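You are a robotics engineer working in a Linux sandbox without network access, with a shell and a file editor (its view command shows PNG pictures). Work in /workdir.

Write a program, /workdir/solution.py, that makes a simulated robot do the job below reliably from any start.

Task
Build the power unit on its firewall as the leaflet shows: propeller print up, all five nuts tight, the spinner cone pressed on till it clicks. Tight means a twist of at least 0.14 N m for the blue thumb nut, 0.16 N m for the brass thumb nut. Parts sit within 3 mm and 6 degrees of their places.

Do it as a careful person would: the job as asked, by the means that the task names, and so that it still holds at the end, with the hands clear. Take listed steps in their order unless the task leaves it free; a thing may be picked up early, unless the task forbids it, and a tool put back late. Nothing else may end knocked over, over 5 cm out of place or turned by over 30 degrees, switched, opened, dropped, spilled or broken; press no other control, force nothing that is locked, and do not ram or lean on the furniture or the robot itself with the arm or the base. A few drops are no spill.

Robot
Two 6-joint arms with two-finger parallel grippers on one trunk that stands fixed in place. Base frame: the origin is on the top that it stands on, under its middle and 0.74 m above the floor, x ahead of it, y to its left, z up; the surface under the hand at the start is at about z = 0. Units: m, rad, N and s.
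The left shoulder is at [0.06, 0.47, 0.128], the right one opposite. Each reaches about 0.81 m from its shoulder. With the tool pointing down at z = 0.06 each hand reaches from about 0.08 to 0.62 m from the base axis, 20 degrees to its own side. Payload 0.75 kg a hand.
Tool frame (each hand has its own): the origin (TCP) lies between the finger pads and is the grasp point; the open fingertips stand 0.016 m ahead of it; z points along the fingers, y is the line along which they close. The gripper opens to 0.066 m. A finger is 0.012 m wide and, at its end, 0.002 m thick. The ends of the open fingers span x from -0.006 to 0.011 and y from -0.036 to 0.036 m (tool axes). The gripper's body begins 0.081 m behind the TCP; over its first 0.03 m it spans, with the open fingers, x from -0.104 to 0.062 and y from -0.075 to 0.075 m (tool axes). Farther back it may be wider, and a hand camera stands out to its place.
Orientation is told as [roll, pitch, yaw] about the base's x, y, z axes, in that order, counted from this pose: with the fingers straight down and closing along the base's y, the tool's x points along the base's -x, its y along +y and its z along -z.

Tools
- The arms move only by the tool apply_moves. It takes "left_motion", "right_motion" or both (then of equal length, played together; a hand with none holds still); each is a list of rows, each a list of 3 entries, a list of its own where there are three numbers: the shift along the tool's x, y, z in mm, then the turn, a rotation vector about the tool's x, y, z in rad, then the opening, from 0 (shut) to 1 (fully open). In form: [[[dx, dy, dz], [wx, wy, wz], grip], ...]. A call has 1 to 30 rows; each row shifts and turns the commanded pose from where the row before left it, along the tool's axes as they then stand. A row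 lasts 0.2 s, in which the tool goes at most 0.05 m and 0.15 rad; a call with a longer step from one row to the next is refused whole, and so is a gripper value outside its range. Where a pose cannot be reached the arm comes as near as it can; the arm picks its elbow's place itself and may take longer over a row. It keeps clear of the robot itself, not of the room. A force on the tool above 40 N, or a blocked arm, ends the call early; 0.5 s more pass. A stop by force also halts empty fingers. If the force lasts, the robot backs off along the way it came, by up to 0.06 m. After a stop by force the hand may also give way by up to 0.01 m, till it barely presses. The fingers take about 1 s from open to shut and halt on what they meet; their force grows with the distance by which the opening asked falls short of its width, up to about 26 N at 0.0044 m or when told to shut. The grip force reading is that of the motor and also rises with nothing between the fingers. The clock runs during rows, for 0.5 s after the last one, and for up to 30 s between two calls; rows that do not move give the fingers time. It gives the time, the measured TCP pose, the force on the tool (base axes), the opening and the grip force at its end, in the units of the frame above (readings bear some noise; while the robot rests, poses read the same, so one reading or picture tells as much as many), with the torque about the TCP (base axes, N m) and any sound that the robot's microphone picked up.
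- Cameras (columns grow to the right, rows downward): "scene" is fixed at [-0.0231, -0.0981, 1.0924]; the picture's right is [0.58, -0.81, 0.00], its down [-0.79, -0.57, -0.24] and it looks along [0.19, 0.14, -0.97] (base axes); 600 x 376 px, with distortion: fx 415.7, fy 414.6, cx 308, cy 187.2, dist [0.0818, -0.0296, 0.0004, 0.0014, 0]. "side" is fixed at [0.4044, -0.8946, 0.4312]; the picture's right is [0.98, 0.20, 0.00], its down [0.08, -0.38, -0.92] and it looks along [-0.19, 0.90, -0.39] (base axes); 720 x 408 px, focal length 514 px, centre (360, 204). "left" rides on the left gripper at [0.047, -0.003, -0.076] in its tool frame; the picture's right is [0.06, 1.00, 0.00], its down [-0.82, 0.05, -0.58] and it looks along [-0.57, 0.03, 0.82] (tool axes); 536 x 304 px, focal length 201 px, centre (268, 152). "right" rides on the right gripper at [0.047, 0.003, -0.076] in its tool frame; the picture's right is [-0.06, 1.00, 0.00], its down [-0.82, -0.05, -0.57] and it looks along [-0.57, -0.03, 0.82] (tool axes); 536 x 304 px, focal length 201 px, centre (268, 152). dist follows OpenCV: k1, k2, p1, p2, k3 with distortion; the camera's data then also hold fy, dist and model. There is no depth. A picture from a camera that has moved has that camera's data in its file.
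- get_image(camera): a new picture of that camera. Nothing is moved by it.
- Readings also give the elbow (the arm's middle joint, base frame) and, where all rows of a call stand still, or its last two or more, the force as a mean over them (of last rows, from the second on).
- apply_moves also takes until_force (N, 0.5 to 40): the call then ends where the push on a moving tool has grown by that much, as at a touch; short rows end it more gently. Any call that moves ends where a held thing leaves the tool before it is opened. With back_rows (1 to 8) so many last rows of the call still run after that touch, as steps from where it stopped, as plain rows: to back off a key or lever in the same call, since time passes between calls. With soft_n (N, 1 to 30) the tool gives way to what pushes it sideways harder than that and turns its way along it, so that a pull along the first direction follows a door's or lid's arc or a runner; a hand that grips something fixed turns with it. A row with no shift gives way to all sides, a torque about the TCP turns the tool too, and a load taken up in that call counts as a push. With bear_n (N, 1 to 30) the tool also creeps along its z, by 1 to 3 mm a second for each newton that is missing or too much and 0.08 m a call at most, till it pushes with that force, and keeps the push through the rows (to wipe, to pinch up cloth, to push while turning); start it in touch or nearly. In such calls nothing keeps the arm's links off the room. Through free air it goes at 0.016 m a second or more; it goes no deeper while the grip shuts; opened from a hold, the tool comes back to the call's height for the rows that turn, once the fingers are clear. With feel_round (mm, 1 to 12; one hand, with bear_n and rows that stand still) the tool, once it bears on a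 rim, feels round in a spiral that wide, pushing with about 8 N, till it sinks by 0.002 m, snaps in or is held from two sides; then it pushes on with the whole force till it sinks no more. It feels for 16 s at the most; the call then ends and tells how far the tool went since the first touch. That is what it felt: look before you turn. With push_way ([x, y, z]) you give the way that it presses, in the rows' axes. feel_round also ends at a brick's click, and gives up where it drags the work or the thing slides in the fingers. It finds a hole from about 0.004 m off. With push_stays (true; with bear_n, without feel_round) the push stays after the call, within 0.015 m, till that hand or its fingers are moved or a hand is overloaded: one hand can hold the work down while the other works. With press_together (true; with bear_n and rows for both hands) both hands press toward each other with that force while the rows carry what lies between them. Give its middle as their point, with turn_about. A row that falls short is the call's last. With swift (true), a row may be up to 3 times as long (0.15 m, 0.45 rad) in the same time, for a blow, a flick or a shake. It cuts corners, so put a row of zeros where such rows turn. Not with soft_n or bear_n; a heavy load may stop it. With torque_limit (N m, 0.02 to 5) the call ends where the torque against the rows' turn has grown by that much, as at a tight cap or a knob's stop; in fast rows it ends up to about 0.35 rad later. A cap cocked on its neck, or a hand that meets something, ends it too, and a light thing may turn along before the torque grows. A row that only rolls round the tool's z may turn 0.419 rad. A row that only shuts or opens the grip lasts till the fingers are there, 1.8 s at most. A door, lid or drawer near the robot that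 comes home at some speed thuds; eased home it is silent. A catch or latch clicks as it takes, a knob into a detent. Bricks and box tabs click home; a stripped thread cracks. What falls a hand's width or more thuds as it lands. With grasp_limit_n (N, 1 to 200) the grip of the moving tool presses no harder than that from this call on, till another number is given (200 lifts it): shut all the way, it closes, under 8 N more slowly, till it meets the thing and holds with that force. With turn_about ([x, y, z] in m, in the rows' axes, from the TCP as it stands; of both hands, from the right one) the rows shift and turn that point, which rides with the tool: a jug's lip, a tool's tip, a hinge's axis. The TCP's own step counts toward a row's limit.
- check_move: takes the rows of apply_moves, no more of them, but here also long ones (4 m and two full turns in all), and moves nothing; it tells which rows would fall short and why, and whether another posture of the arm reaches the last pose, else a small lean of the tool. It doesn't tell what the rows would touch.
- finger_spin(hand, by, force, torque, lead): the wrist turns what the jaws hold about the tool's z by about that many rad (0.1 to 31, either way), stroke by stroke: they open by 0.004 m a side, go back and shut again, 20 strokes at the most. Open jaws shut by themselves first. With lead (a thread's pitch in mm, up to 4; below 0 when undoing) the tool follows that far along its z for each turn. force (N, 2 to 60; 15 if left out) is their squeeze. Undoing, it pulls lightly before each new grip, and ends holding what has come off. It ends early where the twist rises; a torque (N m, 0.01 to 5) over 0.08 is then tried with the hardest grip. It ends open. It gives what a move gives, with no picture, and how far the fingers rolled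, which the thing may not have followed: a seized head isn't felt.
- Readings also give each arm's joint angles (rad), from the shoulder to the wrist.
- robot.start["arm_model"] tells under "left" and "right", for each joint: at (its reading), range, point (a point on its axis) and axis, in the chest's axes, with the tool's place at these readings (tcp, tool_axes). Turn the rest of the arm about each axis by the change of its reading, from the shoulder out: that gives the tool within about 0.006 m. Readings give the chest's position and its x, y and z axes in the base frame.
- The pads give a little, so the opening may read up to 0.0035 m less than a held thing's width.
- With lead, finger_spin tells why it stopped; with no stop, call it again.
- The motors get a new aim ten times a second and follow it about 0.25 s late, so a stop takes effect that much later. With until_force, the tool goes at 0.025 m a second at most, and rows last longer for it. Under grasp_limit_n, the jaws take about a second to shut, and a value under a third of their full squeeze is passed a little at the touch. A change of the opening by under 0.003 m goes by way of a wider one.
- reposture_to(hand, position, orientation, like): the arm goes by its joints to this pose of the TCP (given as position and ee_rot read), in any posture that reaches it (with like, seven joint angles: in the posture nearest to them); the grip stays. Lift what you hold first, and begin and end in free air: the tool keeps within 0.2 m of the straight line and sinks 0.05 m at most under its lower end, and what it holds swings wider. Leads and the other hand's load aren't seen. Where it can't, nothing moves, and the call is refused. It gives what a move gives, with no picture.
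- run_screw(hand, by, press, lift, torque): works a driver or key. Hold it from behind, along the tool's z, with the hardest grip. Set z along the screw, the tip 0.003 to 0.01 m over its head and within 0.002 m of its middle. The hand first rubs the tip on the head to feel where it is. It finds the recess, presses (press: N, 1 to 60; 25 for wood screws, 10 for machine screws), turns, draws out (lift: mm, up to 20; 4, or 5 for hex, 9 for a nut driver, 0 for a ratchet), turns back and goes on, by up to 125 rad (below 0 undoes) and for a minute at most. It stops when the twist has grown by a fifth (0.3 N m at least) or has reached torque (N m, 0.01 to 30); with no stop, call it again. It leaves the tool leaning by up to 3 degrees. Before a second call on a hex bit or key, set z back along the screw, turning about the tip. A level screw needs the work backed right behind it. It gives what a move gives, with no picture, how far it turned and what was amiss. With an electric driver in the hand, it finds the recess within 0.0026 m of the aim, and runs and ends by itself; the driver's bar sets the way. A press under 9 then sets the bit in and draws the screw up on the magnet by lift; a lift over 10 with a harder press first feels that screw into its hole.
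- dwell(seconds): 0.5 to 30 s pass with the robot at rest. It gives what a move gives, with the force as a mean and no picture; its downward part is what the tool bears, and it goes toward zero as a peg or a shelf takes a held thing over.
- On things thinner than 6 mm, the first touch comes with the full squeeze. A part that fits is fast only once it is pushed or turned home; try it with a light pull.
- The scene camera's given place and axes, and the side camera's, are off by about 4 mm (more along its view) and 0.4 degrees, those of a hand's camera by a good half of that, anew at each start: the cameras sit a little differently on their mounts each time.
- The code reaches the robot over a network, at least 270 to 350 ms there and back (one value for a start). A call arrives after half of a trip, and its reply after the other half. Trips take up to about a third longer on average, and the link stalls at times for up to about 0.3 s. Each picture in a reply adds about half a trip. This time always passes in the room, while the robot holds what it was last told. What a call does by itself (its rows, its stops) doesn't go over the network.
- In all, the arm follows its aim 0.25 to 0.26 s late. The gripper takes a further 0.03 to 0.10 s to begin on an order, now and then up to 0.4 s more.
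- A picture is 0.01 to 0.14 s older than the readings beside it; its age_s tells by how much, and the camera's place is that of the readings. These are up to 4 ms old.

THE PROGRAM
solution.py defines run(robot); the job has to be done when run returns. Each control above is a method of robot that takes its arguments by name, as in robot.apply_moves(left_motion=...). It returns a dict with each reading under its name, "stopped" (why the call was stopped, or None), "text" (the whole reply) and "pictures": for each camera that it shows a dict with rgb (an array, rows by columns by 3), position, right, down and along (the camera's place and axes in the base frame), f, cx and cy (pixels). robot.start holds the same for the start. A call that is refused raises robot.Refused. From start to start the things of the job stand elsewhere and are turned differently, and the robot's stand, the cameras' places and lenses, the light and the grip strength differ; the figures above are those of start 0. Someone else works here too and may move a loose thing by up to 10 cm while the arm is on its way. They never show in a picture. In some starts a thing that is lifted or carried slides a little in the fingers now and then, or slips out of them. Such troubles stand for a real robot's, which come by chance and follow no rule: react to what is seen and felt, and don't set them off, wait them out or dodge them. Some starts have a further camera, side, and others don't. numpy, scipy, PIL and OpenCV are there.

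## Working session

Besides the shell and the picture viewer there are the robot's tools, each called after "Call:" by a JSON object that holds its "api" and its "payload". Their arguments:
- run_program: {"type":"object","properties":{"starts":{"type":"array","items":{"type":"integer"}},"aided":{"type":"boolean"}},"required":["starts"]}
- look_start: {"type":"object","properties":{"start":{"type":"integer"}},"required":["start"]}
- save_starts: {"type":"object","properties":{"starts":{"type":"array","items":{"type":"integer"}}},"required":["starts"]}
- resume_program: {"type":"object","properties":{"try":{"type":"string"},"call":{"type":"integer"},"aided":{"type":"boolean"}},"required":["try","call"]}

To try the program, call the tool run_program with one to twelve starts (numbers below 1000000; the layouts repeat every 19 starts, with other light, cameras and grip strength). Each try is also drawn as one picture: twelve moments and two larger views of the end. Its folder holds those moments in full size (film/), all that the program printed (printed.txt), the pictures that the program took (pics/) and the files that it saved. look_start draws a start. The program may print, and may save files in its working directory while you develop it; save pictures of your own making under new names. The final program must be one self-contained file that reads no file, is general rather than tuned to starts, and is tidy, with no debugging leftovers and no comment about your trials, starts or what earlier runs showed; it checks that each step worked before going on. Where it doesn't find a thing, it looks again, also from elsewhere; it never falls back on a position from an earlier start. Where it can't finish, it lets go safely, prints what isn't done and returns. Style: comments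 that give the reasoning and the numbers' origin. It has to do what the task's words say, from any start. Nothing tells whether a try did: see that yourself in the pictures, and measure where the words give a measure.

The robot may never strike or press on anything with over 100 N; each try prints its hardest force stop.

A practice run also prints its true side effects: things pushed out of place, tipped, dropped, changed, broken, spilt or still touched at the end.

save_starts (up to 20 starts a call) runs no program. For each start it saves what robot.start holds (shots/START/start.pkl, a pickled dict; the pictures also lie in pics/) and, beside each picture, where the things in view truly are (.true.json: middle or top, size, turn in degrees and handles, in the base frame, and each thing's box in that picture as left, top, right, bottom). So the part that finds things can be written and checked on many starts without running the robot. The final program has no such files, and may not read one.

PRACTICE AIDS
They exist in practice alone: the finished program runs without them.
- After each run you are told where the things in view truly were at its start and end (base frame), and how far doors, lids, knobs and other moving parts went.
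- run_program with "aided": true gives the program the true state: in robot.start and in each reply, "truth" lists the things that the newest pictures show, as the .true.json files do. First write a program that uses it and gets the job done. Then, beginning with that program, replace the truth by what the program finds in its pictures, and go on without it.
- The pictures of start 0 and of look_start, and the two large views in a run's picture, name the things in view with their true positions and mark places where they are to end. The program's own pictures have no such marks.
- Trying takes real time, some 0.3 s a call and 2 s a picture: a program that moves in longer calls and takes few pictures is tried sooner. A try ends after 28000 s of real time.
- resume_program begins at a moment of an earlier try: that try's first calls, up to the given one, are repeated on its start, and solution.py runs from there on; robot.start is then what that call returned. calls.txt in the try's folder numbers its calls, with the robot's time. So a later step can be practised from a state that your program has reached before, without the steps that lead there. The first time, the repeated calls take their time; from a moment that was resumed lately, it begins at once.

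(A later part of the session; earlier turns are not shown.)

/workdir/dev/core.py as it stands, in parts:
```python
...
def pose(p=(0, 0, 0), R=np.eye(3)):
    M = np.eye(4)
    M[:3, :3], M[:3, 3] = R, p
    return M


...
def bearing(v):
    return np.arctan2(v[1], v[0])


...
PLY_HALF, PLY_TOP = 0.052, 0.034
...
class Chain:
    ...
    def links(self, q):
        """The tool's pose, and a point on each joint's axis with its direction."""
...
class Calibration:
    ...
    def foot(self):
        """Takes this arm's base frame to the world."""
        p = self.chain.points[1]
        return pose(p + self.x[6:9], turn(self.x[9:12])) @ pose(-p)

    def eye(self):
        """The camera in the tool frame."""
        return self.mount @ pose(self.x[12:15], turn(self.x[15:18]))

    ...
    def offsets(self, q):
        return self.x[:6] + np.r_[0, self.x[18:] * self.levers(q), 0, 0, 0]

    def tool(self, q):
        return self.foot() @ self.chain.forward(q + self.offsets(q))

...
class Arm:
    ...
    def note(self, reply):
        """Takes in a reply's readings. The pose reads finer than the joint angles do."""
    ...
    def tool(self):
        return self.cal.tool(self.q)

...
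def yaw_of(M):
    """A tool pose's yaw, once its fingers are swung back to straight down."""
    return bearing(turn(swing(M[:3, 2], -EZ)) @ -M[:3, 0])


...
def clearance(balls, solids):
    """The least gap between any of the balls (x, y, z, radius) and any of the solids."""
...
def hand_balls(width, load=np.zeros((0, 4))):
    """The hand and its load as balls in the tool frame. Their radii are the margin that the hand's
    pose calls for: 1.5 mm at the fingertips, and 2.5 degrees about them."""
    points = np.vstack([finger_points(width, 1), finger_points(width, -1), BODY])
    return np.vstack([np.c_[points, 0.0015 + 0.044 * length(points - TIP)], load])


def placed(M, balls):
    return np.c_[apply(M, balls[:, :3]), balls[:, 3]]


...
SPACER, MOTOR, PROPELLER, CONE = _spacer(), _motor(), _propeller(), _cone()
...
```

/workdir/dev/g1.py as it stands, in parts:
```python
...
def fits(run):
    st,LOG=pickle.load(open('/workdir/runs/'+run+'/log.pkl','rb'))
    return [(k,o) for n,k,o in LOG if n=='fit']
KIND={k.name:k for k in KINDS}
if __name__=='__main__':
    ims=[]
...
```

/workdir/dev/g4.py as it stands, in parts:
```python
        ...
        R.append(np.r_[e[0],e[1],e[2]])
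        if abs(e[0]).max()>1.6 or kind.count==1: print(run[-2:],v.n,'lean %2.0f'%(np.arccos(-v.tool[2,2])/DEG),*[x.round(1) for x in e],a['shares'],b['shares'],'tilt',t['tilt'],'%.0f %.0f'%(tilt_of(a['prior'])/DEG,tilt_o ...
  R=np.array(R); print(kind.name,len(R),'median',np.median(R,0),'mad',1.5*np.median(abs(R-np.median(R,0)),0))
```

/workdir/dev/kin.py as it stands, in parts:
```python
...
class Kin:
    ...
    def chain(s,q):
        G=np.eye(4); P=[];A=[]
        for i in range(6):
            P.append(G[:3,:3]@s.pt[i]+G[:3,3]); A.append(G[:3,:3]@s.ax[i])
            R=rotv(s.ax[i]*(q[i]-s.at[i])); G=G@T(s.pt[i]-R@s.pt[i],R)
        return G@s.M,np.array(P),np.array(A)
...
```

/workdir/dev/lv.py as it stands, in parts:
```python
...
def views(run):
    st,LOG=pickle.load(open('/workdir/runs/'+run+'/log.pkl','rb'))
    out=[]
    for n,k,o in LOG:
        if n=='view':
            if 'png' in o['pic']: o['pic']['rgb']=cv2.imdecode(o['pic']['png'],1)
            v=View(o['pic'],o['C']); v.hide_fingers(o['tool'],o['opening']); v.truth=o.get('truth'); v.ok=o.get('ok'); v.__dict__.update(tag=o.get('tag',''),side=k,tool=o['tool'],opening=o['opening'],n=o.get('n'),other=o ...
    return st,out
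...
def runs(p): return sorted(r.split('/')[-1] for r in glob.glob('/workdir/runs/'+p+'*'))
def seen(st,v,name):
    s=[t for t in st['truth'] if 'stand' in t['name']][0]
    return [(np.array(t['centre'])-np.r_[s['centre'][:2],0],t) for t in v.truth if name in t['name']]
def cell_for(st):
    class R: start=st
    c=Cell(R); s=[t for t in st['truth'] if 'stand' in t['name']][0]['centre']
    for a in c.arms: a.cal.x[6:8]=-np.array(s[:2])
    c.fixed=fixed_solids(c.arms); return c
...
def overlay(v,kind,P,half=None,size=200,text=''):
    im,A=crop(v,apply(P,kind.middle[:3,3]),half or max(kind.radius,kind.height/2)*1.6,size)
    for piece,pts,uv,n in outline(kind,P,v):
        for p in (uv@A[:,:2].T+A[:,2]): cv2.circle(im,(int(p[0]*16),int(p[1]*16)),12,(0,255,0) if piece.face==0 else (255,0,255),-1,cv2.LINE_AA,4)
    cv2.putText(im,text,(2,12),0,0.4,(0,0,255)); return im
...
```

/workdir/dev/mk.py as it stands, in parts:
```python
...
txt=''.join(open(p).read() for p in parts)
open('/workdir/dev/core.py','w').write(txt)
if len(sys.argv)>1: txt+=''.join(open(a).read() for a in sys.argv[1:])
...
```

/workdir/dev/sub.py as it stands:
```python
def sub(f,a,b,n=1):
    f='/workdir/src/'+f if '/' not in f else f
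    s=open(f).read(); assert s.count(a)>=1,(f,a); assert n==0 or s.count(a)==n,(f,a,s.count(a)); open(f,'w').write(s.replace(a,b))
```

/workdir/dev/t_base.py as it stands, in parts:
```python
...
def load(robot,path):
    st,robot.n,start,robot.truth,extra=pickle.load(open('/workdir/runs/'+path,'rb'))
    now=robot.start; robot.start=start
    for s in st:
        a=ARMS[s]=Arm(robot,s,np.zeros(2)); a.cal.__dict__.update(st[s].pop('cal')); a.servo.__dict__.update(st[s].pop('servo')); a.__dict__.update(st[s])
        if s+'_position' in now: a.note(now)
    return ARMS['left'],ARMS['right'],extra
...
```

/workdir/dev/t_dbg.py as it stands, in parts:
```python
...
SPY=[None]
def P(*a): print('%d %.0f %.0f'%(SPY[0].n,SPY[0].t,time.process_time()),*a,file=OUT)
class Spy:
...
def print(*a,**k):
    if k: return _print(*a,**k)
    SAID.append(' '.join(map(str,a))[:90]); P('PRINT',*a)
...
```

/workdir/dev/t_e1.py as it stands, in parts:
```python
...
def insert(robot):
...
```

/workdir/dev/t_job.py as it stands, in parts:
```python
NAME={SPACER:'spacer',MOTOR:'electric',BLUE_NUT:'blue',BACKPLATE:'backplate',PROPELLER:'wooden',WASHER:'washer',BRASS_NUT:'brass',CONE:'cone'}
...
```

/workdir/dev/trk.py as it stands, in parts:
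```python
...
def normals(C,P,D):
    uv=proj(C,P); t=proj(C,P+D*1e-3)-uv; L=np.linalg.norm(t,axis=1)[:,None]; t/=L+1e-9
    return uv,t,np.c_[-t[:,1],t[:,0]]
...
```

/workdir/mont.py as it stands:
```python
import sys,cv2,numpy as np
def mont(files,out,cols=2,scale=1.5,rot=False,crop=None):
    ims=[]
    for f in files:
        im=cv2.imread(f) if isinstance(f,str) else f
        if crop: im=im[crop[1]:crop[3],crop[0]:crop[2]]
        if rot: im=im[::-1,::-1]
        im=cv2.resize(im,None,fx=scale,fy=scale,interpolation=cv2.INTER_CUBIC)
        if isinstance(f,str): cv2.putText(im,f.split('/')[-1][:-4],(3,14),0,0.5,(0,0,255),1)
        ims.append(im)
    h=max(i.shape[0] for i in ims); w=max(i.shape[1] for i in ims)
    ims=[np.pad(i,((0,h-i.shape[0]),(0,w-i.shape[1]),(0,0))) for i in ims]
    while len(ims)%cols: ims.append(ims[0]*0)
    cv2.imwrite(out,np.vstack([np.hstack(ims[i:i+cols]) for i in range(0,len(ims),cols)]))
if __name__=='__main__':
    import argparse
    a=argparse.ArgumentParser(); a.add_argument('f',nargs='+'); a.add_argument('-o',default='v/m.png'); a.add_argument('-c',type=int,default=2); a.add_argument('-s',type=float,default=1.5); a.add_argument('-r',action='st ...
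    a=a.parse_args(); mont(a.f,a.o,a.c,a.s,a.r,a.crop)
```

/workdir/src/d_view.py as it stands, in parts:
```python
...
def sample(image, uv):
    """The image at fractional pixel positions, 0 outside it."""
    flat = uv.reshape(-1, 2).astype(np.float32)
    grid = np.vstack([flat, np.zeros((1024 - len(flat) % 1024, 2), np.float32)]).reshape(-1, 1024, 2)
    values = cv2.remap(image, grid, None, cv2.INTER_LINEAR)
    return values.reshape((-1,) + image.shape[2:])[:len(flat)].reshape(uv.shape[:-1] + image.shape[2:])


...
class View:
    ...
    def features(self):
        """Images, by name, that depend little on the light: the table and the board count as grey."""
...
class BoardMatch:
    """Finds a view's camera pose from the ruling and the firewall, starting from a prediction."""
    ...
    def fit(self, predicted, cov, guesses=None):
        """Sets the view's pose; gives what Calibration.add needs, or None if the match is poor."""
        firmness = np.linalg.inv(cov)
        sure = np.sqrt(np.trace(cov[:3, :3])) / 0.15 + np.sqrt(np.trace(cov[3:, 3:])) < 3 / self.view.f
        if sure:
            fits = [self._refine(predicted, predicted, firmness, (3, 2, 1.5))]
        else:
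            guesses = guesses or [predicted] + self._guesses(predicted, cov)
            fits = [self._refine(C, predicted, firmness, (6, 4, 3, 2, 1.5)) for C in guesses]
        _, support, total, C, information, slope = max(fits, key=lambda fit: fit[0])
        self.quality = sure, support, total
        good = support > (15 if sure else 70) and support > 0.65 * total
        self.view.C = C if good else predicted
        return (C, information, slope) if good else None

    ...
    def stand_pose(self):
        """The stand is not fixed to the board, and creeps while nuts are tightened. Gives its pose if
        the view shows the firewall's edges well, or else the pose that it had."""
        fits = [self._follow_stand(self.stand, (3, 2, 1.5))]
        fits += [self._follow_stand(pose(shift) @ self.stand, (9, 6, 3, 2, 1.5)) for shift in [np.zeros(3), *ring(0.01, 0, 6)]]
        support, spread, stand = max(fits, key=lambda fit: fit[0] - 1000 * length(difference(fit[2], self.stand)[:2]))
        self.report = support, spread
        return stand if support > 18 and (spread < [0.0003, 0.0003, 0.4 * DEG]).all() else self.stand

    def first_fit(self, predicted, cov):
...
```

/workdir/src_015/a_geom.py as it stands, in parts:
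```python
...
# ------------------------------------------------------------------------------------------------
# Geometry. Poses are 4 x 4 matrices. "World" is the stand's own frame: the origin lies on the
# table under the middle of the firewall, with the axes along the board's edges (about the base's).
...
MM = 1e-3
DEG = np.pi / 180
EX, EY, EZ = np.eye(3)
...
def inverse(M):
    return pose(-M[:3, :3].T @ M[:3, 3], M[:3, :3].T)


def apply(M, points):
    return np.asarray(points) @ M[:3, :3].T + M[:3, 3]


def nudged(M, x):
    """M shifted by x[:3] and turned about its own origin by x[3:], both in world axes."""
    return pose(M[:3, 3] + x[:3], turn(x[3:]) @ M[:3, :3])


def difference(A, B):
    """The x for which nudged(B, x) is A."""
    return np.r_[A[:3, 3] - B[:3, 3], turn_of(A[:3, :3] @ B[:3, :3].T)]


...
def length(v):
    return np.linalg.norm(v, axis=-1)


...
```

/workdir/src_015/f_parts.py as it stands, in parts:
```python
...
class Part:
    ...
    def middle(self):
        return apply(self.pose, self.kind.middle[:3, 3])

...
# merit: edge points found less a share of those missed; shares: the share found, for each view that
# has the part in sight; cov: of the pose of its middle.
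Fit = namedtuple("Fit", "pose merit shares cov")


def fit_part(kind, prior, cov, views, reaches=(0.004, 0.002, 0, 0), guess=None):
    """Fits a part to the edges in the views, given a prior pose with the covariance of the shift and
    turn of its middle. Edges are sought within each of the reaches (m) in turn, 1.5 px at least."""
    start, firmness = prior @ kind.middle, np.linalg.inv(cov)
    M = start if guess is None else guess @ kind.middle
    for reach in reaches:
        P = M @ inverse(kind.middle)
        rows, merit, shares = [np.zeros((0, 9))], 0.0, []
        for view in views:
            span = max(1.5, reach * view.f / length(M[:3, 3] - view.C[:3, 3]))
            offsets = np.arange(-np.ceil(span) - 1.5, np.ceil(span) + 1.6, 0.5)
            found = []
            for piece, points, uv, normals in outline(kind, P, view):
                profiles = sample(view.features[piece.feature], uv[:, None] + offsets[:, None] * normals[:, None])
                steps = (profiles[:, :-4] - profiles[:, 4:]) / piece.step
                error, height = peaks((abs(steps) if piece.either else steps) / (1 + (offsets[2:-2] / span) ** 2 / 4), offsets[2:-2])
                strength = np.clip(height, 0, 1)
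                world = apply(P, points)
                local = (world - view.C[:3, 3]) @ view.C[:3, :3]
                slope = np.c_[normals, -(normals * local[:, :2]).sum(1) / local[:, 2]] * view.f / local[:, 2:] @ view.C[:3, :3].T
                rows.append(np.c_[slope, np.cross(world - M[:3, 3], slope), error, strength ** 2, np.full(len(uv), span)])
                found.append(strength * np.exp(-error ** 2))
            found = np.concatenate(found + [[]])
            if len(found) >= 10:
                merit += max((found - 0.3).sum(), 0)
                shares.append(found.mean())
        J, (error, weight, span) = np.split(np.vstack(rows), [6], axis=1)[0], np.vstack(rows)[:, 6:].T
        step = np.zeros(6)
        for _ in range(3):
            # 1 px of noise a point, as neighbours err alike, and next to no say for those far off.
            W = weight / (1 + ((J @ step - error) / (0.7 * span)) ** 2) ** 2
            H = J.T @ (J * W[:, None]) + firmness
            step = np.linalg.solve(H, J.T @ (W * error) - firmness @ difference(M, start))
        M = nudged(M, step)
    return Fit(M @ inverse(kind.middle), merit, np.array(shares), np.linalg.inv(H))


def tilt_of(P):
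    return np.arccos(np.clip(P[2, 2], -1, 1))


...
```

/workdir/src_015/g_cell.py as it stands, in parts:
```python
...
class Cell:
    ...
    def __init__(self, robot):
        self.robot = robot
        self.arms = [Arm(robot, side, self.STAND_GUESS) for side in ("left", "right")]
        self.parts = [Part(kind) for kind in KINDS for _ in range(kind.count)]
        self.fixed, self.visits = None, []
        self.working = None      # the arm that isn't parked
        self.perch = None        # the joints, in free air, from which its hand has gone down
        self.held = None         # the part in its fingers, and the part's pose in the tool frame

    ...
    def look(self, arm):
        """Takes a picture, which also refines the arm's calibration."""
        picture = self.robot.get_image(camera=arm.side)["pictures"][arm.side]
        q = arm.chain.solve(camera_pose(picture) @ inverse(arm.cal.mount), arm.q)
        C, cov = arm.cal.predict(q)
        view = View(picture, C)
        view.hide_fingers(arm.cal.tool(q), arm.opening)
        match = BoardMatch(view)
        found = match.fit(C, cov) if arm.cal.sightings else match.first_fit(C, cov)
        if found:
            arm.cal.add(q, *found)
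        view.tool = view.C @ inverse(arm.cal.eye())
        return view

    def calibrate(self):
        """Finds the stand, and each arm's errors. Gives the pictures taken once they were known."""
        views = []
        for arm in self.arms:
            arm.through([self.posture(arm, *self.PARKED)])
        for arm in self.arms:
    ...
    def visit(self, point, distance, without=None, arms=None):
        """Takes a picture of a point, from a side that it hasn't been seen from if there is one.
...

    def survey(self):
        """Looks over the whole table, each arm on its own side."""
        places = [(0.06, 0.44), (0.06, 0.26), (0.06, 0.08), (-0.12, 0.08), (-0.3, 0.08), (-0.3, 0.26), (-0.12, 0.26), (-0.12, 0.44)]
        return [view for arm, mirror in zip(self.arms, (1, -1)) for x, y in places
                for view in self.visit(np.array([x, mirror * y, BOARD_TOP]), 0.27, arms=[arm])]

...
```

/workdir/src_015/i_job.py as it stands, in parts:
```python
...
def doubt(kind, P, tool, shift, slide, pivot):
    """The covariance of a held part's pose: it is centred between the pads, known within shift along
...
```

```bash
cd /workdir && cat > /tmp/e4.py <<'EOF'
import sys; sys.path.insert(0,'/workdir/dev')
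from sub import sub
sub('d_view.py','''        """The stand is not fixed to the board, and creeps while nuts are tightened. Gives its pose if
        the view shows the firewall's edges well, or else the pose that it had."""
''','''        """The stand isn't fixed to the board, and may creep while a nut is tightened. Gives its pose,
        or None if the view doesn't show enough of the firewall's edges."""
''')
sub('d_view.py','''        self.report = support, spread
        return stand if support > 18 and (spread < [0.0003, 0.0003, 0.4 * DEG]).all() else self.stand
''','''        return stand if support > 18 and (spread < [0.0003, 0.0003, 0.4 * DEG]).all() else None
''')
sub('d_view.py','''        self.quality = sure, support, total
''','')
sub('g_cell.py','''        match = BoardMatch(view)
''','''        match = BoardMatch(view, self.stand)
''')
sub('g_cell.py','''        view.tool = view.C @ inverse(arm.cal.eye())
        return view
''','''        view.tool = view.C @ inverse(arm.cal.eye())
        view.stand = match.stand_pose() if self.fixed is not None and length(view.C[:3, 3]) < 0.32 else None
        if view.stand is not None:
            # One view tells the stand's place within 0.4 mm; smaller changes are averaged.
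            crept = difference(view.stand, self.stand)
            self.stand = nudged(self.stand, crept * (1 if length(crept[:2]) + 0.05 * abs(crept[5]) > 0.001 else 0.3))
        return view
''')
sub('g_cell.py','''        self.fixed, self.visits = None, []
''','''        self.fixed, self.visits = None, []
        self.stand = np.eye(4)   # how far the stand has crept; fitted parts and goals ride with it
''')
sub('g_cell.py','''    def survey(self):''','''    def check_stand(self):
        """Looks at the stand till its place is confirmed."""
        for _ in range(3):
            if any(view.stand is not None for view in self.visit(PLY_TOP * EZ, 0.22)):
                break

    def survey(self):''')
sub('a_geom.py','''"World" is the stand's own frame: the origin''','''"World" is the stand's frame at the start: the origin''')

# ---- in-hand scale bias
sub('f_parts.py','''def fit_part(kind, prior, cov, views, reaches=(0.004, 0.002, 0, 0), guess=None):
    """Fits a part to the edges in the views, given a prior pose with the covariance of the shift and
    turn of its middle. Edges are sought within each of the reaches (m) in turn, 1.5 px at least."""
    start, firmness = prior @ kind.middle, np.linalg.inv(cov)
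    M = start if guess is None else guess @ kind.middle
    for reach in reaches:
        P = M @ inverse(kind.middle)
        rows, merit, shares = [np.zeros((0, 9))], 0.0, []
''','''def fit_part(kind, prior, cov, views, reaches=(0.004, 0.002, 0, 0), guess=None, halo=0.001):
    """Fits a part to the edges in the views, given a prior pose with the covariance of the shift and
    turn of its middle. Edges are sought within each of the reaches (m) in turn, 1.5 px at least.
    Its outline may show too large or small by about halo (px), which mustn't be taken for distance."""
    start, firmness = prior @ kind.middle, np.diag(np.r_[np.zeros(6), halo ** -2])
    firmness[:6, :6] = np.linalg.inv(cov)
    M, swell = start if guess is None else guess @ kind.middle, 0.0
    for reach in reaches:
        P = M @ inverse(kind.middle)
        rows, merit, shares = [np.zeros((0, 10))], 0.0, []
''')
sub('f_parts.py','''                profiles = sample(view.features[piece.feature], uv[:, None] + offsets[:, None] * normals[:, None])
''','''                swells = np.full(len(uv), float(piece.face == 0))
                grid = uv[:, None] + (offsets + swell * swells[:, None])[..., None] * normals[:, None]
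                profiles = sample(view.features[piece.feature], grid)
''')
sub('f_parts.py','''slope), error, strength ** 2,''','''slope), swells, error, strength ** 2,''')
sub('f_parts.py','''        J, (error, weight, span) = np.split(np.vstack(rows), [6], axis=1)[0], np.vstack(rows)[:, 6:].T
        step = np.zeros(6)
''','''        J, (error, weight, span) = np.vstack(rows)[:, :7], np.vstack(rows)[:, 7:].T
        step = np.zeros(7)
''')
sub('f_parts.py','''firmness @ difference(M, start))
        M = nudged(M, step)
    return Fit(M @ inverse(kind.middle), merit, np.array(shares), np.linalg.inv(H))
''','''firmness @ np.r_[difference(M, start), swell])
        M, swell = nudged(M, step[:6]), swell + step[6]
    return Fit(M @ inverse(kind.middle), merit, np.array(shares), swell)
''')
sub('f_parts.py','''# has the part in sight; cov: of the pose of its middle.
Fit = namedtuple("Fit", "pose merit shares cov")''','''# has the part in sight.
Fit = namedtuple("Fit", "pose merit shares swell")''')
EOF
python3 /tmp/e4.py; grep -n "\.cov\b" src/f_parts.py src/g_cell.py src/h_plan.py src/i_job.py; python3 dev/mk.py dev/t_dbg.py dev/t_job.py; cat dev/g1.py | head -12
cat > dev/h3.py <<'EOF'
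from g1 import *
import os
# cache of in-hand gauge cases
if not os.path.exists('/tmp/gauges.pkl'):
    G=[]
    for run in runs('015'):
        st,V=views(run); F=[o for k,o in fits(run) if k=='gauge']; V={v.n:v for v in V}
        for a in F[::2]:
            v=V[a['n'][0]]; kind=KIND[a['kind']]; m=apply(a['prior'],kind.middle[:3,3])
            c=seen(st,v,NAME[kind])
            if not c: continue
            q,t=min(c,key=lambda c:length(c[0]-m)); v.rgb=v.rgb.astype(np.uint8); v.truth=None
            G.append((run[-2:],v,a['kind'],a['prior'],q,t))
    pickle.dump(G,open('/tmp/gauges.pkl','wb'))
G=pickle.load(open('/tmp/gauges.pkl','rb'))
for g in G: g[1].rgb=g[1].rgb.astype(np.float32)
if __name__=='__main__':
  for kn in sys.argv[2:]:
    kind=KIND[kn.replace('_',' ')]; R=[]; halo=float(sys.argv[1])
    for run,v,name,P,q,t in G:
        if name!=kind.name: continue
        a=fit_part(kind,P,doubt(kind,P,v.tool,0.0004,0.001,0.5*DEG),[v],(0.002,0,0),halo=halo)
        b=fit_part(kind,P,doubt(kind,P,v.tool,0.001,0.005,8*DEG),[v],(0.008,0.004,0.002,0,0),halo=halo)
        m=lambda P:apply(P,kind.middle[:3,3]); ch=b.merit>1.15*a.merit+2
        e=[(m(X)-q)@v.tool[:3,:3]/MM for X in (P,a.pose,b.pose,(b if ch else a).pose)]
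        R.append(np.r_[e[0],e[1],e[2],e[3],a.swell,ch])
        if ch or abs(e[0]).max()>1.6 or abs(e[3]).max()>1.5: print(run,v.n,'lean %2.0f'%(np.arccos(-v.tool[2,2])/DEG),*[x.round(1) for x in e[:3]],a.shares,b.shares,'sw %.1f %.1f'%(a.swell,b.swell),'tilt',t['tilt'],'%.0f %.0f'%(tilt_of(P)/DEG,tilt_of(b.pose)/DEG),'SLID'*int(ch))
    R=np.array(R); print(kind.name,len(R),'median',np.median(R,0),'\n   mad',1.5*np.median(abs(R-np.median(R,0)),0))
EOF
timeout 550 python3 dev/h3.py 0.7 spacer blue_nut motor backplate propeller washer brass_nut cone
```

```text
from lv import *
import sys
def fits(run):
    st,LOG=pickle.load(open('/workdir/runs/'+run+'/log.pkl','rb'))
    return [(k,o) for n,k,o in LOG if n=='fit']
KIND={k.name:k for k in KINDS}
if __name__=='__main__':
    ims=[]
    st,V=views('015_start88'); F=fits('015_start88')
    v=[v for v in V if v.n==912][0]; f=[o for k,o in F if o['n']==[912]][0]
    im=cv2.resize(bgr(v),None,fx=2,fy=2,interpolation=cv2.INTER_CUBIC)
    for piece,pts,uv,n in outline(CONE,f['pose'],v):
81 77 lean 45 [ 1.4 -0.2 -1.1] [ 1.8 -0.3 -1.4] [ 0.5 -0.2  0.2] [0.52] [0.44] sw 1.1 -0.2 tilt 174 1 4 
88 141 lean 17 [-1.  -0.6 -2.8] [-0.  -0.4 -1.1] [-1.2 -0.5  1.3] [0.82] [0.38] sw -0.0 -1.1 tilt 1 1 10 
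91 105 lean  0 [-0.5 -0.7 -1.8] [-0.1 -0.7 -0.7] [-0.1 -0.7 -0.7] [0.76] [0.76] sw -0.1 -0.0 tilt 1 1 0 
spacer 52 median [-0.06  0.    0.08 -0.05 -0.    0.01 -0.11 -0.03  0.57 -0.05 -0.    0.01 -0.04  0.  ] 
   mad [0.51 0.53 0.48 0.35 0.45 0.49 0.58 0.5  1.1  0.35 0.45 0.49 0.15 0.  ]
76 327 lean  5 [-0.   1.  -5.4] [ 0.9  0.9 -2.4] [ 0.9  0.8 -2. ] [0.66] [0.5] sw -0.1 0.3 tilt 3 1 8 
77 252 lean  1 [-0.4  0.4 -1.7] [-0.1  0.4 -0. ] [-0.2  0.5  0.5] [0.69] [0.62] sw -0.1 0.0 tilt 1 1 2 
86 225 lean  0 [ 0.8  0.2 -1. ] [ 0.1  0.  -1.5] [-0.5  0.1 -0.4] [0.63] [0.66] sw -0.8 -0.3 tilt 90 90 87 
88 271 lean 22 [ 1.5 -0.6 -1.6] [ 1.5 -0.5 -1.8] [ 1.7 -0.5 -2.1] [0.81] [0.82] sw 0.2 0.1 tilt 4 2 2 
88 302 lean 52 [-0.7  0.4 -0.1] [-0.2  0.5  0.4] [-0.3  0.5  0.9] [0.59] [0.69] sw -0.7 -0.4 tilt 92 91 101 SLID
88 347 lean 60 [-2.8 -0.1 -0.3] [-3.1 -0.1 -0.4] [-0.9 -0.   0.8] [0.25] [0.64] sw -0.1 -0.2 tilt 21 21 19 SLID
88 367 lean  0 [-0.8 -0.3  0.3] [-0.7 -0.2  1.7] [-1.5 -0.1  3.3] [0.56] [0.59] sw -0.4 -0.6 tilt 0 0 1 
89 259 lean 34 [-2.3  0.1 -2.7] [-1.3  0.1 -3. ] [-0.5  0.1 -4.5] [0.14] [0.28] sw 0.7 0.1 tilt 87 89 94 
92 324 lean 24 [ 1.3  0.2 -1.8] [ 1.3  0.2 -1.8] [ 0.7  0.2 -1. ] [0.81] [0.58] sw 0.2 -0.3 tilt 2 3 37 
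92 334 lean 24 [ 0.3 -0.2 -1. ] [ 0.3 -0.2 -0.7] [ 0.4 -0.3 -1.8] [0.61] [0.88] sw -0.8 -0.1 tilt 8 3 9 SLID
92 342 lean 36 [ 0.7  0.2 -0.7] [ 0.7  0.3 -0.6] [ 0.7  0.2 -1.2] [0.58] [0.89] sw -0.5 -0.0 tilt 2 4 3 SLID
blue nut 62 median [-0.17  0.01  0.07 -0.1   0.01  0.07  0.34 -0.01 -0.79 -0.1   0.01  0.08  0.12  0.  ] 
   mad [0.53 0.34 0.33 0.48 0.36 0.43 0.73 0.33 1.04 0.48 0.36 0.44 0.32 0.  ]
76 191 lean  6 [-0.3  0.3 -4.3] [ 0.5  0.1 -0.8] [0.2 0.1 0.1] [0.75] [0.76] sw 0.1 0.2 tilt 1 0 0 
80 211 lean  6 [-0.6 -0.  -2.2] [-0.3  0.2  0.2] [-0.3  0.2  0.6] [0.78] [0.78] sw -0.3 -0.2 tilt 0 0 1 
90 194 lean  7 [-0.7 -0.3 -5.2] [-0.2  0.1 -0.4] [-0.4  0.1  0.4] [0.77] [0.79] sw -0.5 -0.3 tilt 1 1 1 
motor 14 median [-0.09 -0.11 -0.07  0.04  0.01  0.01  0.15  0.01  0.08  0.04  0.01  0.01 -0.27  0.  ] 
   mad [0.76 0.24 0.66 0.43 0.23 0.55 0.35 0.24 0.56 0.43 0.23 0.55 0.32 0.  ]
88 765 lean  3 [-0.6 -0.7  1.4] [-0.5 -0.7  2.1] [-0.7 -0.7  1.4] [0.71] [0.76] sw -0.4 -0.1 tilt 3 2 3 
90 590 lean 12 [-0.7 -0.5  0.9] [-0.6 -0.3  1.7] [-0.8 -0.3  2.7] [0.74] [0.74] sw -0.4 -0.1 tilt 0 0 0 
backplate 12 median [-0.03 -0.23  0.59 -0.18 -0.13  0.81 -0.39 -0.14  0.98 -0.18 -0.13  0.81 -0.39  0.  ] 
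   mad [0.64 0.49 0.72 0.5  0.38 1.09 0.64 0.39 0.81 0.5  0.38 1.09 0.09 0.  ]
86 595 lean 17 [-0.9 -0.2 -1.8] [ 0.1 -0.4  0.1] [-0.1 -0.4  0.6] [0.91] [0.91] sw -0.8 -0.8 tilt 1 1 1 
propeller 9 median [-0.19 -0.22 -0.02 -0.05 -0.38  0.05  0.02 -0.39 -0.19 -0.05 -0.38  0.05 -0.95  0.  ] 
   mad [0.94 0.89 0.56 0.46 0.92 0.52 0.54 0.87 0.44 0.46 0.92 0.52 0.22 0.  ]
76 766 lean  0 [0.5 0.3 0.3] [ 0.3  0.2 -0.1] [ 0.1  0.2 -0.8] [0.57] [0.74] sw -0.6 -0.4 tilt 1 0 8 SLID
88 814 lean  1 [-1.3 -0.9  0.5] [-1.5 -0.9 -0.8] [-0.8 -0.9 -2.6] [0.54] [0.58] sw 0.8 0.5 tilt 1 1 1 
91 687 lean 30 [0.4 0.  3.8] [0.4 0.  3.8] [1.4 0.  3.4] [0.69] [0.64] sw -0.1 0.3 tilt 7 22 44 
washer 9 median [-0.64 -0.28  0.28 -0.32 -0.35  0.34  0.12 -0.27  3.43 -0.32 -0.35  0.34 -0.04  0.  ] 
   mad [0.93 0.47 0.34 0.91 0.25 0.63 0.72 0.26 5.58 0.82 0.25 0.75 0.81 0.  ]
88 836 lean  0 [-0.2 -0.7  0.7] [-0.2 -0.5  1.8] [ 0.3 -0.6  1. ] [0.57] [0.55] sw -0.2 -0.1 tilt 1 1 17 
brass nut 6 median [-0.08 -0.16  0.06  0.08 -0.36  0.51  0.44 -0.33 -0.14  0.08 -0.36  0.51 -0.07  0.  ] 
   mad [0.51 0.51 0.6  0.24 0.23 0.79 0.23 0.27 0.65 0.24 0.23 0.79 0.09 0.  ]
76 889 lean  7 [ 0.5 -0.3 -3.6] [ 1.2 -0.3 -1.8] [ 1.6 -0.2 -1.5] [0.42] [0.53] sw -0.1 0.2 tilt 3 0 4 SLID
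81 812 lean 60 [0.8 0.3 1.1] [-0.2  0.1  0.4] [-0.1  0.  -0.3] [0.6] [0.71] sw 1.2 0.7 tilt 14 13 15 SLID
81 831 lean  1 [-0.3  0.3  1.8] [0.1 0.2 1.1] [ 1.2  0.1 -0.6] [0.46] [0.51] sw 1.0 0.7 tilt 0 0 2 
86 720 lean 56 [-3.6 -0.2 -0.8] [-2.1 -0.3  0.3] [-0.3 -0.4  0.6] [0.17] [0.77] sw -0.5 0.7 tilt 20 17 20 SLID
88 912 lean  1 [ 1.9 -0.7  1. ] [ 1.7 -0.4 -0.2] [ 1.9 -0.4 -0.8] [0.37] [0.37] sw 0.4 0.1 tilt 0 0 0 
92 795 lean 61 [1.4 0.6 1.1] [-0.   0.6  0.2] [ 0.2  0.6 -1. ] [0.52] [0.64] sw 0.3 -0.6 tilt 13 15 17 SLID
92 814 lean  5 [-0.8 -0.2 -0.6] [ 0.  -0.2  0.7] [ 1.4 -0.2 -0.4] [0.35] [0.52] sw 0.8 0.8 tilt 3 2 4 SLID
cone 9 median [ 0.13  0.27  0.95  0.02  0.07  0.41  1.08  0.04 -0.44  0.17  0.04 -0.24  0.41  1.  ] 
   mad [1.28 0.7  0.64 0.38 0.54 0.36 1.31 0.38 0.54 0.59 0.38 1.16 0.54 0.  ]
```

```bash
cd /workdir && cat > dev/h4.py <<'EOF'
from h3 import *
ims=[]
for run,v,name,P,q,t in G:
    if name=='cone' and -v.tool[2,2]>0.9:
        kind=CONE; P=P.copy(); 
        a=fit_part(kind,P,doubt(kind,P,v.tool,0.0004,0.001,0.5*DEG),[v],(0.002,0,0),halo=0.7)
        T=pose(q-P[:3,:3]@kind.middle[:3,3],P[:3,:3])
        ims.append(overlay(v,kind,T,0.042,400,'%s %d true mid; yaw %.0f vs %d'%(run,v.n,bearing(P[:3,0])/DEG,t['yaw'])))
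ims+=[0*ims[0]]*(6-len(ims))
cv2.imwrite('/tmp/a.png',np.vstack([np.hstack(ims[:3]),np.hstack(ims[3:6])]))
EOF
timeout 200 python3 dev/h4.py
```

```text
(no output)
```

View /tmp/a.png

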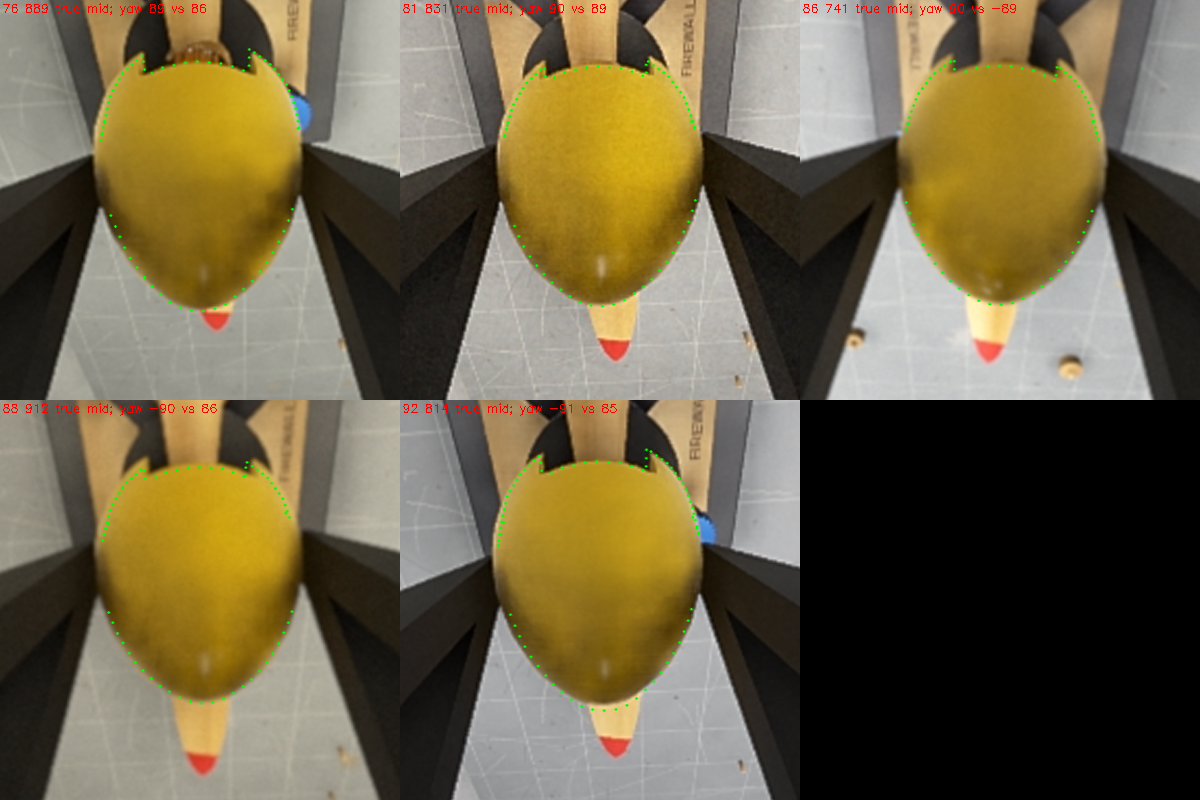

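```bash
cd /workdir && grep -n -A28 "INSPECT blue" runs/015_start80/out.txt | sed -n '20,100p' | cut -c1-250; tail -40 runs/015_start91/out.txt | cut -c1-200
```

```text
159-254 542 26 PRINT left arm: out of reach; trying again
160-254 542 26   RECOVER 0.0378
161:255 544 26 INSPECT blue nut
162-260 561 27   inspected at [-193.4, 344.1, 8.0] tilt 44.9 ERR [0.6, 0.1, -1.0] true tilt 47
163-260 561 28   plan ASIDE left cost 6.2 lean 30/60 goal [-24.2, 376.3, 13.7] tilt 15 q [-0.13, 0.19, 2.05, 0.7, 1.74, -2.48]
164-263 568 28      fit take [0.61] merit 14 d [-1.0, -0.6, 0.2] [-0.4, -0.4, -0.4]
165-264 570 28    >>  left hand out of reach, approached as far as the arm can: row 2 (row 2: the arm would meet the robot's body; short by 0.006 m and 0.0 rad)
166-264 570 28 PRINT left arm: out of reach; trying again
167-264 570 28   RECOVER 0.0378
168:265 573 28 INSPECT blue nut
169-270 585 29   inspected at [-193.4, 343.6, 8.8] tilt 48.7 ERR [0.6, -0.4, -0.2] true tilt 47
170-270 585 29   plan ASIDE left cost 4.9 lean 15/45 goal [-48.4, 324.1, 14.1] tilt 19 q [0.59, 0.35, 1.67, -0.01, 1.97, 0.04]
171-273 593 29      fit take [0.83] merit 50 d [0.0, 0.2, 0.1] [0.2, 0.2, 0.4]
172-274 595 29    >>  left hand out of reach, approached as far as the arm can: row 1 (row 1: the arm would meet the robot's body; short by 0.004 m and 0.0 rad)
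173-274 595 29 PRINT left arm: out of reach; trying again
174-274 595 29   RECOVER 0.0378
175:275 598 29 INSPECT blue nut
176-281 617 30   inspected at [-193.8, 343.6, 9.5] tilt 52.5 ERR [0.2, -0.4, 0.5] true tilt 47
177-281 617 30   plan ASIDE left cost 6.2 lean 15/52 goal [-48.7, 325.8, 13.7] tilt 15 q [0.21, 0.24, 1.91, 0.51, 1.8, -2.55]
178-281 617 31 PRINT no clear way for the left arm; trying again
179-281 617 31   RECOVER 0.0657
180:281 617 31 INSPECT blue nut
181-287 637 31   inspected at [-193.6, 343.8, 8.7] tilt 49.4 ERR [0.4, -0.2, -0.3] true tilt 47
182-287 637 32   plan ASIDE left cost 5.7 lean 15/45 goal [-48.3, 324.0, 14.2] tilt 19 q [0.59, 0.35, 1.67, -0.01, 1.97, 0.04]
183-290 645 32      fit take [0.86] merit 52 d [0.3, 0.1, 0.1] [0.1, 0.5, 0.1]
184-291 647 32    >>  left hand out of reach, approached as far as the arm can: row 1 (row 1: the arm would meet the robot's body; short by 0.006 m and 0.0 rad)
185-291 647 32 PRINT left arm: out of reach; trying again
186-291 647 32 PRINT Stopped: the blue nut could not be put on.
187-292 651 32 PRINT Not done: blue nut, backplate, propeller, washer, brass nut, cone.
188-292 651 32 END
682 1350 38      glide to z 131.0 off [1.0, -1.1, 4.5] F [1.4, -0.7, 13.8]
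683 1352 38      bear 3 6.0 off [0.3, -1.3, 3.3] F [-0.4, 1.3, 7.0]
683 1352 38   pressed False [0.3, -1.3, 16.3]
685 1354 38      fit gauge [0.47] merit 5 d [-0.1, 0.2, -1.9] [0.1, 0.0, -0.0]
685 1354 38      fit gauge [0.69] merit 10 d [-0.1, 0.2, -3.6] [28.5, 7.8, 4.2]
685 1354 38   gauged at [-0.0, -1.5, 156.7] tilt 28.6 ERR [-0.0, -1.5, -4.3] true tilt 13 bias [-0.2, 0.0, -0.1]
685 1354 38 PRINT the washer has turned in the fingers; trying again
685 1354 38   RECOVER 0.0204
687 1360 40      fit gauge [0.69] merit 10 d [-0.0, -0.0, -0.1] [0.1, -0.0, 0.0]
687 1360 40      fit gauge [0.64] merit 9 d [0.8, 1.4, 0.1] [19.0, -12.3, 3.0]
687 1360 40   gauged at [-148.7, 0.6, 109.5] tilt 22.6 ERR [-0.7, -1.4, -3.5] true tilt 7 bias [-0.3, -0.3, 0.1]
689 1365 40      glide to z 23.4 off [1.1, -1.1, 2.1] F [0.6, -0.8, 3.9]
690 1367 40      bear 2 8.0 off [1.5, -1.4, -4.2] F [1.8, -0.8, 4.5]
693 1372 40   put down
693 1372 40 INSPECT washer
697 1381 41   inspected at [-149.5, 0.0, 15.0] tilt 10.0 ERR [0.5, 0.0, 1.0] true tilt 0
697 1381 47 PRINT no hand can take the washer where it lies; trying again
697 1381 47   RECOVER 0.0659
697 1381 47 INSPECT washer
703 1408 48   inspected at [-149.9, 0.2, 15.1] tilt 10.8 ERR [0.1, 0.2, 1.1] true tilt 0
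703 1408 54 PRINT no hand can take the washer where it lies; trying again
703 1408 54   RECOVER 0.0659
703 1408 54 INSPECT washer
707 1423 54   inspected at [-149.7, 0.2, 14.9] tilt 12.4 ERR [0.3, 0.2, 0.9] true tilt 0
707 1423 59 PRINT no hand can take the washer where it lies; trying again
707 1423 59   RECOVER 0.0659
707 1423 59 INSPECT washer
711 1438 59   inspected at [-149.7, 0.3, 15.7] tilt 10.6 ERR [0.3, 0.3, 1.7] true tilt 0
711 1438 65 PRINT no hand can take the washer where it lies; trying again
711 1438 65   RECOVER 0.0659
711 1438 65 INSPECT washer
715 1454 65   inspected at [-149.8, 0.0, 15.0] tilt 8.5 ERR [0.2, 0.0, 1.0] true tilt 0
715 1454 72 PRINT no hand can take the washer where it lies; trying again
715 1454 72   RECOVER 0.0659
715 1454 72 INSPECT washer
720 1477 73   inspected at [-149.4, -0.1, 16.0] tilt 10.9 ERR [0.6, -0.1, 2.0] true tilt 0
720 1477 78 PRINT no hand can take the washer where it lies; trying again
720 1477 78 PRINT Stopped: the washer could not be put on.
722 1492 78 PRINT Not done: washer, brass nut, cone.
722 1492 78 END
```

```bash
cd /workdir && sed -n '100,160p' runs/015_start80/out.txt | cut -c1-230; cat > dev/h5.py <<'EOF'
from lv import *
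st,L=pickle.load(open('runs/015_start80/log.pkl','rb')); c=cell_for(st); arm=c.arms[0]
print('shoulder',arm.shoulder, 'mast',arm.cal.foot()[:3,3])
calls=[l for l in L if l[0] not in('view','fit')]
for n,k,o in calls:
    if 'out of reach' in o.get('text',''):
        arm.note(o); M=arm.tool; q=arm.q
        fx=c.fixed
        B=placed(M,hand_balls(o['left_opening']))
        gaps=[clearance(B,fx[i:i+1]) for i in range(len(fx))]
        i=np.argsort(gaps)[:3]
        F,pts,ax=arm.chain.links(q); pts=apply(arm.cal.foot(),pts)
        print(q, M[:3,3], 'lean %.0f yaw %.0f'%(np.arccos(-M[2,2])/DEG,yaw_of(M)/DEG), [(j-len(fx),round(gaps[j]*1000)) for j in i], 'wrist r %.3f z %.3f'%(length((pts[4]-arm.shoulder)[:2]),pts[4][2]), 'tcp r %.3f'%length((M[:3,3]-arm.shoulder)[:2]))
        b=B[np.argmin([clearance(b[None],fx[-7:]) for b in B])]; print('    nearest ball in tool',apply(inverse(M),b[:3])/MM,'world',b)
EOF
timeout 100 python3 dev/h5.py
```

```text
174 352 17      glide to z 69.0 off [0.1, 0.3, 0.3] F [0.4, 0.5, 3.3]
175 355 17      glide to z 39.0 off [0.4, 0.2, 0.6] F [0.3, 0.8, 3.4]
176 357 17      bear 2 8.6 off [0.1, -0.2, -4.7] F [0.6, 1.5, 6.4]
176 357 17   pressed True [0.1, -0.2, 0.3]
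180 362 17      fit on_pin [0.67] merit 18 d [-0.1, 0.3, 1.0] [0.1, -0.1, 0.1]
180 362 17   on_pin at [-37.3, -37.0, 47.5] tilt 0.1 ERR [-0.3, 0.0, 0.5] true tilt 0 
180 362 17 STEP motor
180 362 17 INSPECT motor
185 376 18   inspected at [14.3, 170.0, 51.0] tilt 0.0 yaw 46.0 ERR [0.3, -0.0, -0.0] true tilt 0 dyaw -0.0
185 376 19   plan direct left cost 0.5 lean 6/6 goal [0.0, 0.0, 59.0] tilt 0 q [1.06, 0.71, 0.8, -0.05, 1.6, -0.01]
188 383 19      fit take [0.77] merit 72 d [0.1, -0.0, 0.2] [-0.2, -0.3, -0.1]
189 386 19      glide to z 44.0 off [-0.6, -1.2, 1.5] F [0.7, -1.6, 3.8]
190 387 19      glide to z 38.0 off [0.0, -1.5, 0.6] F [-0.1, -0.9, 3.1]
191 388 19      glide to z 38.0 off [-0.5, -0.6, -0.3] F [0.9, -0.8, 0.5]
193 393 19    >>  stopped in row 9 (left hand): the held thing left the tool
193 393 19 PRINT left arm: stopped in row 9 (left hand): the held thing left the tool; the commanded pose is now the measured one; trying again
193 393 19   RECOVER 0.0
193 393 19   HUNT motor (array([0.01470322, 0.16934075, 0.14633751]),) {'surveys': 0}
197 401 20   hunted True at [14.2, 169.4, 51.0] tilt 0.0 yaw 50.8 ERR [0.2, 0.4, 0.0] true tilt 0 dyaw -0.2
197 401 20 INSPECT motor
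202 416 21   inspected at [14.1, 169.6, 51.0] tilt 0.0 yaw 50.9 ERR [0.1, 0.6, -0.0] true tilt 0 dyaw -0.1
202 416 22   plan direct left cost 0.6 lean 6/6 goal [0.0, 0.0, 59.0] tilt 0 q [1.06, 0.71, 0.8, -0.05, 1.6, -0.01]
205 426 22      fit take [0.76] merit 70 d [0.2, -0.1, 0.1] [-0.0, -0.3, -0.1]
206 428 22      glide to z 44.0 off [0.9, -0.4, 0.0] F [0.9, -0.5, 3.6]
207 429 22      glide to z 38.0 off [0.6, -0.1, 0.2] F [1.1, -0.9, 4.1]
209 434 22   taken opening 0.0408 pinch [2.6, 0.0, 10.7]
211 438 22      fit gauge [0.77] merit 63 d [0.4, -0.1, -2.7] [-0.2, -0.3, 1.2]
211 438 22      fit gauge [0.77] merit 65 d [0.6, -0.2, -3.0] [-0.2, -0.5, 1.3]
211 438 22   gauged at [0.3, 0.7, 139.6] tilt 0.4 yaw 1.3 ERR [0.3, -0.3, -0.4] true tilt 0 dyaw 0.3 bias [0.5, -0.5, -0.5]
213 441 22      glide to z 82.0 off [-0.5, -0.7, 1.1] F [-1.3, 2.3, -0.9]
214 443 22      glide to z 79.0 off [-0.7, 0.2, -1.2] F [1.5, -3.5, 1.4]
215 444 22      glide to z 77.0 off [-0.8, 0.1, 1.3] F [-7.9, 14.1, -6.1]
216 445 22      glide to z 77.3 off [-0.0, -1.0, 0.9] F [-7.8, 13.2, -6.1]
217 447 22      glide to z 77.2 off [-0.5, -0.2, 0.6] F [1.4, -4.8, -0.1]
218 448 22      glide to z 69.0 off [-0.3, -0.3, 0.4] F [2.4, -4.9, 1.4]
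219 451 22      bear 2 13.4 off [0.6, -0.9, -9.9] F [1.8, -3.7, 3.0]
219 451 22   pressed True [0.6, -0.9, 0.1]
223 456 22      fit on_pin [0.74] merit 68 d [0.7, -0.7, 0.4] [-0.3, -0.1, -0.2]
223 456 22   on_pin at [0.7, -0.5, 98.4] tilt 0.3 yaw -0.2 ERR [-0.3, 0.5, 0.4] true tilt 0 dyaw -0.2 
223 456 22 STEP blue nut
223 456 22 INSPECT blue nut
228 473 23   inspected at [-195.0, 344.1, 9.0] tilt 146.8 ERR [-1.0, 0.1, -0.0] true tilt 47
228 473 23   plan ASIDE left cost 11.8 lean 23/34 goal [-45.4, 328.6, 22.1] tilt 91 q [0.31, 0.06, 1.97, 0.37, 1.61, -2.43]
231 482 23      fit take [0.59] merit 33 d [-0.2, -0.4, 0.0] [-0.4, -0.2, -0.3]
232 484 23    >>  left hand out of reach, approached as far as the arm can: row 4 (row 4: the arm would meet the robot's body; short by 0.004 m and 0.0 rad)
232 484 23 PRINT left arm: out of reach; trying again
232 484 23   RECOVER 0.0378
233 486 23 INSPECT blue nut
238 500 24   inspected at [-193.8, 344.1, 8.8] tilt 47.5 ERR [0.2, 0.1, -0.2] true tilt 47
238 500 24   plan ASIDE left cost 6.3 lean 30/60 goal [-24.1, 376.5, 13.9] tilt 17 q [-0.13, 0.19, 2.05, 0.71, 1.74, -2.47]
241 508 25      fit take [0.62] merit 15 d [0.3, -0.3, 0.0] [-0.4, -0.1, -0.5]
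242 510 25    >>  left hand out of reach, approached as far as the arm can: row 4 (row 4: the arm would meet the robot's body; short by 0.006 m and 0.0 rad)
242 510 25 PRINT left arm: out of reach; trying again
242 510 25   RECOVER 0.0378
243 513 25 INSPECT blue nut
250 532 26   inspected at [-193.5, 343.9, 8.4] tilt 49.1 ERR [0.5, -0.1, -0.6] true tilt 47
250 532 26   plan ASIDE left cost 5.3 lean 15/45 goal [-48.3, 324.0, 14.1] tilt 19 q [0.59, 0.35, 1.67, -0.01, 1.97, 0.04]
253 540 26      fit take [0.83] merit 49 d [0.2, -0.1, 0.1] [0.2, 0.5, 0.2]
254 542 26    >>  left hand out of reach, approached as far as the arm can: row 1 (row 1: the arm would meet the robot's body; short by 0.006 m and 0.0 rad)
254 542 26 PRINT left arm: out of reach; trying again
254 542 26   RECOVER 0.0378
shoulder [-0.27  0.48  0.13] mast [-0.33  0.01  0.  ]
[ 0.69 -0.17  2.55  0.23  1.15  0.53] [-0.18  0.36  0.04] lean 24 yaw -1 [(np.int64(-7), 2), (np.int64(-38), 5), (np.int64(-6), 6)] wrist r 0.215 z 0.218 tcp r 0.151
    nearest ball in tool [ 27.  76. -68.] world [-0.18  0.43  0.11  0.01]
[ 0.62 -0.12  2.51  0.3   1.25 -2.65] [-0.19  0.35  0.04] lean 32 yaw -178 [(np.int64(-7), 2), (np.int64(-6), 8), (np.int64(-38), 11)] wrist r 0.227 z 0.212 tcp r 0.148
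    nearest ball in tool [-27. -76. -68.] world [-0.18  0.43  0.12  0.01]
[ 0.78 -0.32  2.57  0.16  1.16  0.66] [-0.18  0.36  0.05] lean 17 yaw -2 [(np.int64(-7), -7), (np.int64(-6), 12), (np.int64(-38), 21)] wrist r 0.196 z 0.244 tcp r 0.149
    nearest ball in tool [ 27.  76. -68.] world [-0.19  0.43  0.13  0.01]
[ 0.61 -0.13  2.51  0.3   1.27 -2.65] [-0.19  0.35  0.05] lean 32 yaw -177 [(np.int64(-7), 2), (np.int64(-6), 10), (np.int64(-38), 14)] wrist r 0.227 z 0.216 tcp r 0.148
    nearest ball in tool [-27. -76. -68.] world [-0.18  0.43  0.12  0.01]
[ 0.79 -0.31  2.56  0.15  1.15  0.65] [-0.18  0.36  0.05] lean 17 yaw -3 [(np.int64(-7), -5), (np.int64(-6), 12), (np.int64(-38), 20)] wrist r 0.198 z 0.242 tcp r 0.150
    nearest ball in tool [ 27.  76. -68.] world [-0.19  0.43  0.13  0.01]
[ 0.78 -0.31  2.56  0.16  1.15  0.68] [-0.18  0.36  0.05] lean 17 yaw -1 [(np.int64(-7), -7), (np.int64(-6), 13), (np.int64(-38), 20)] wrist r 0.197 z 0.243 tcp r 0.150
    nearest ball in tool [ 27.  76. -68.] world [-0.19  0.43  0.13  0.01]
```

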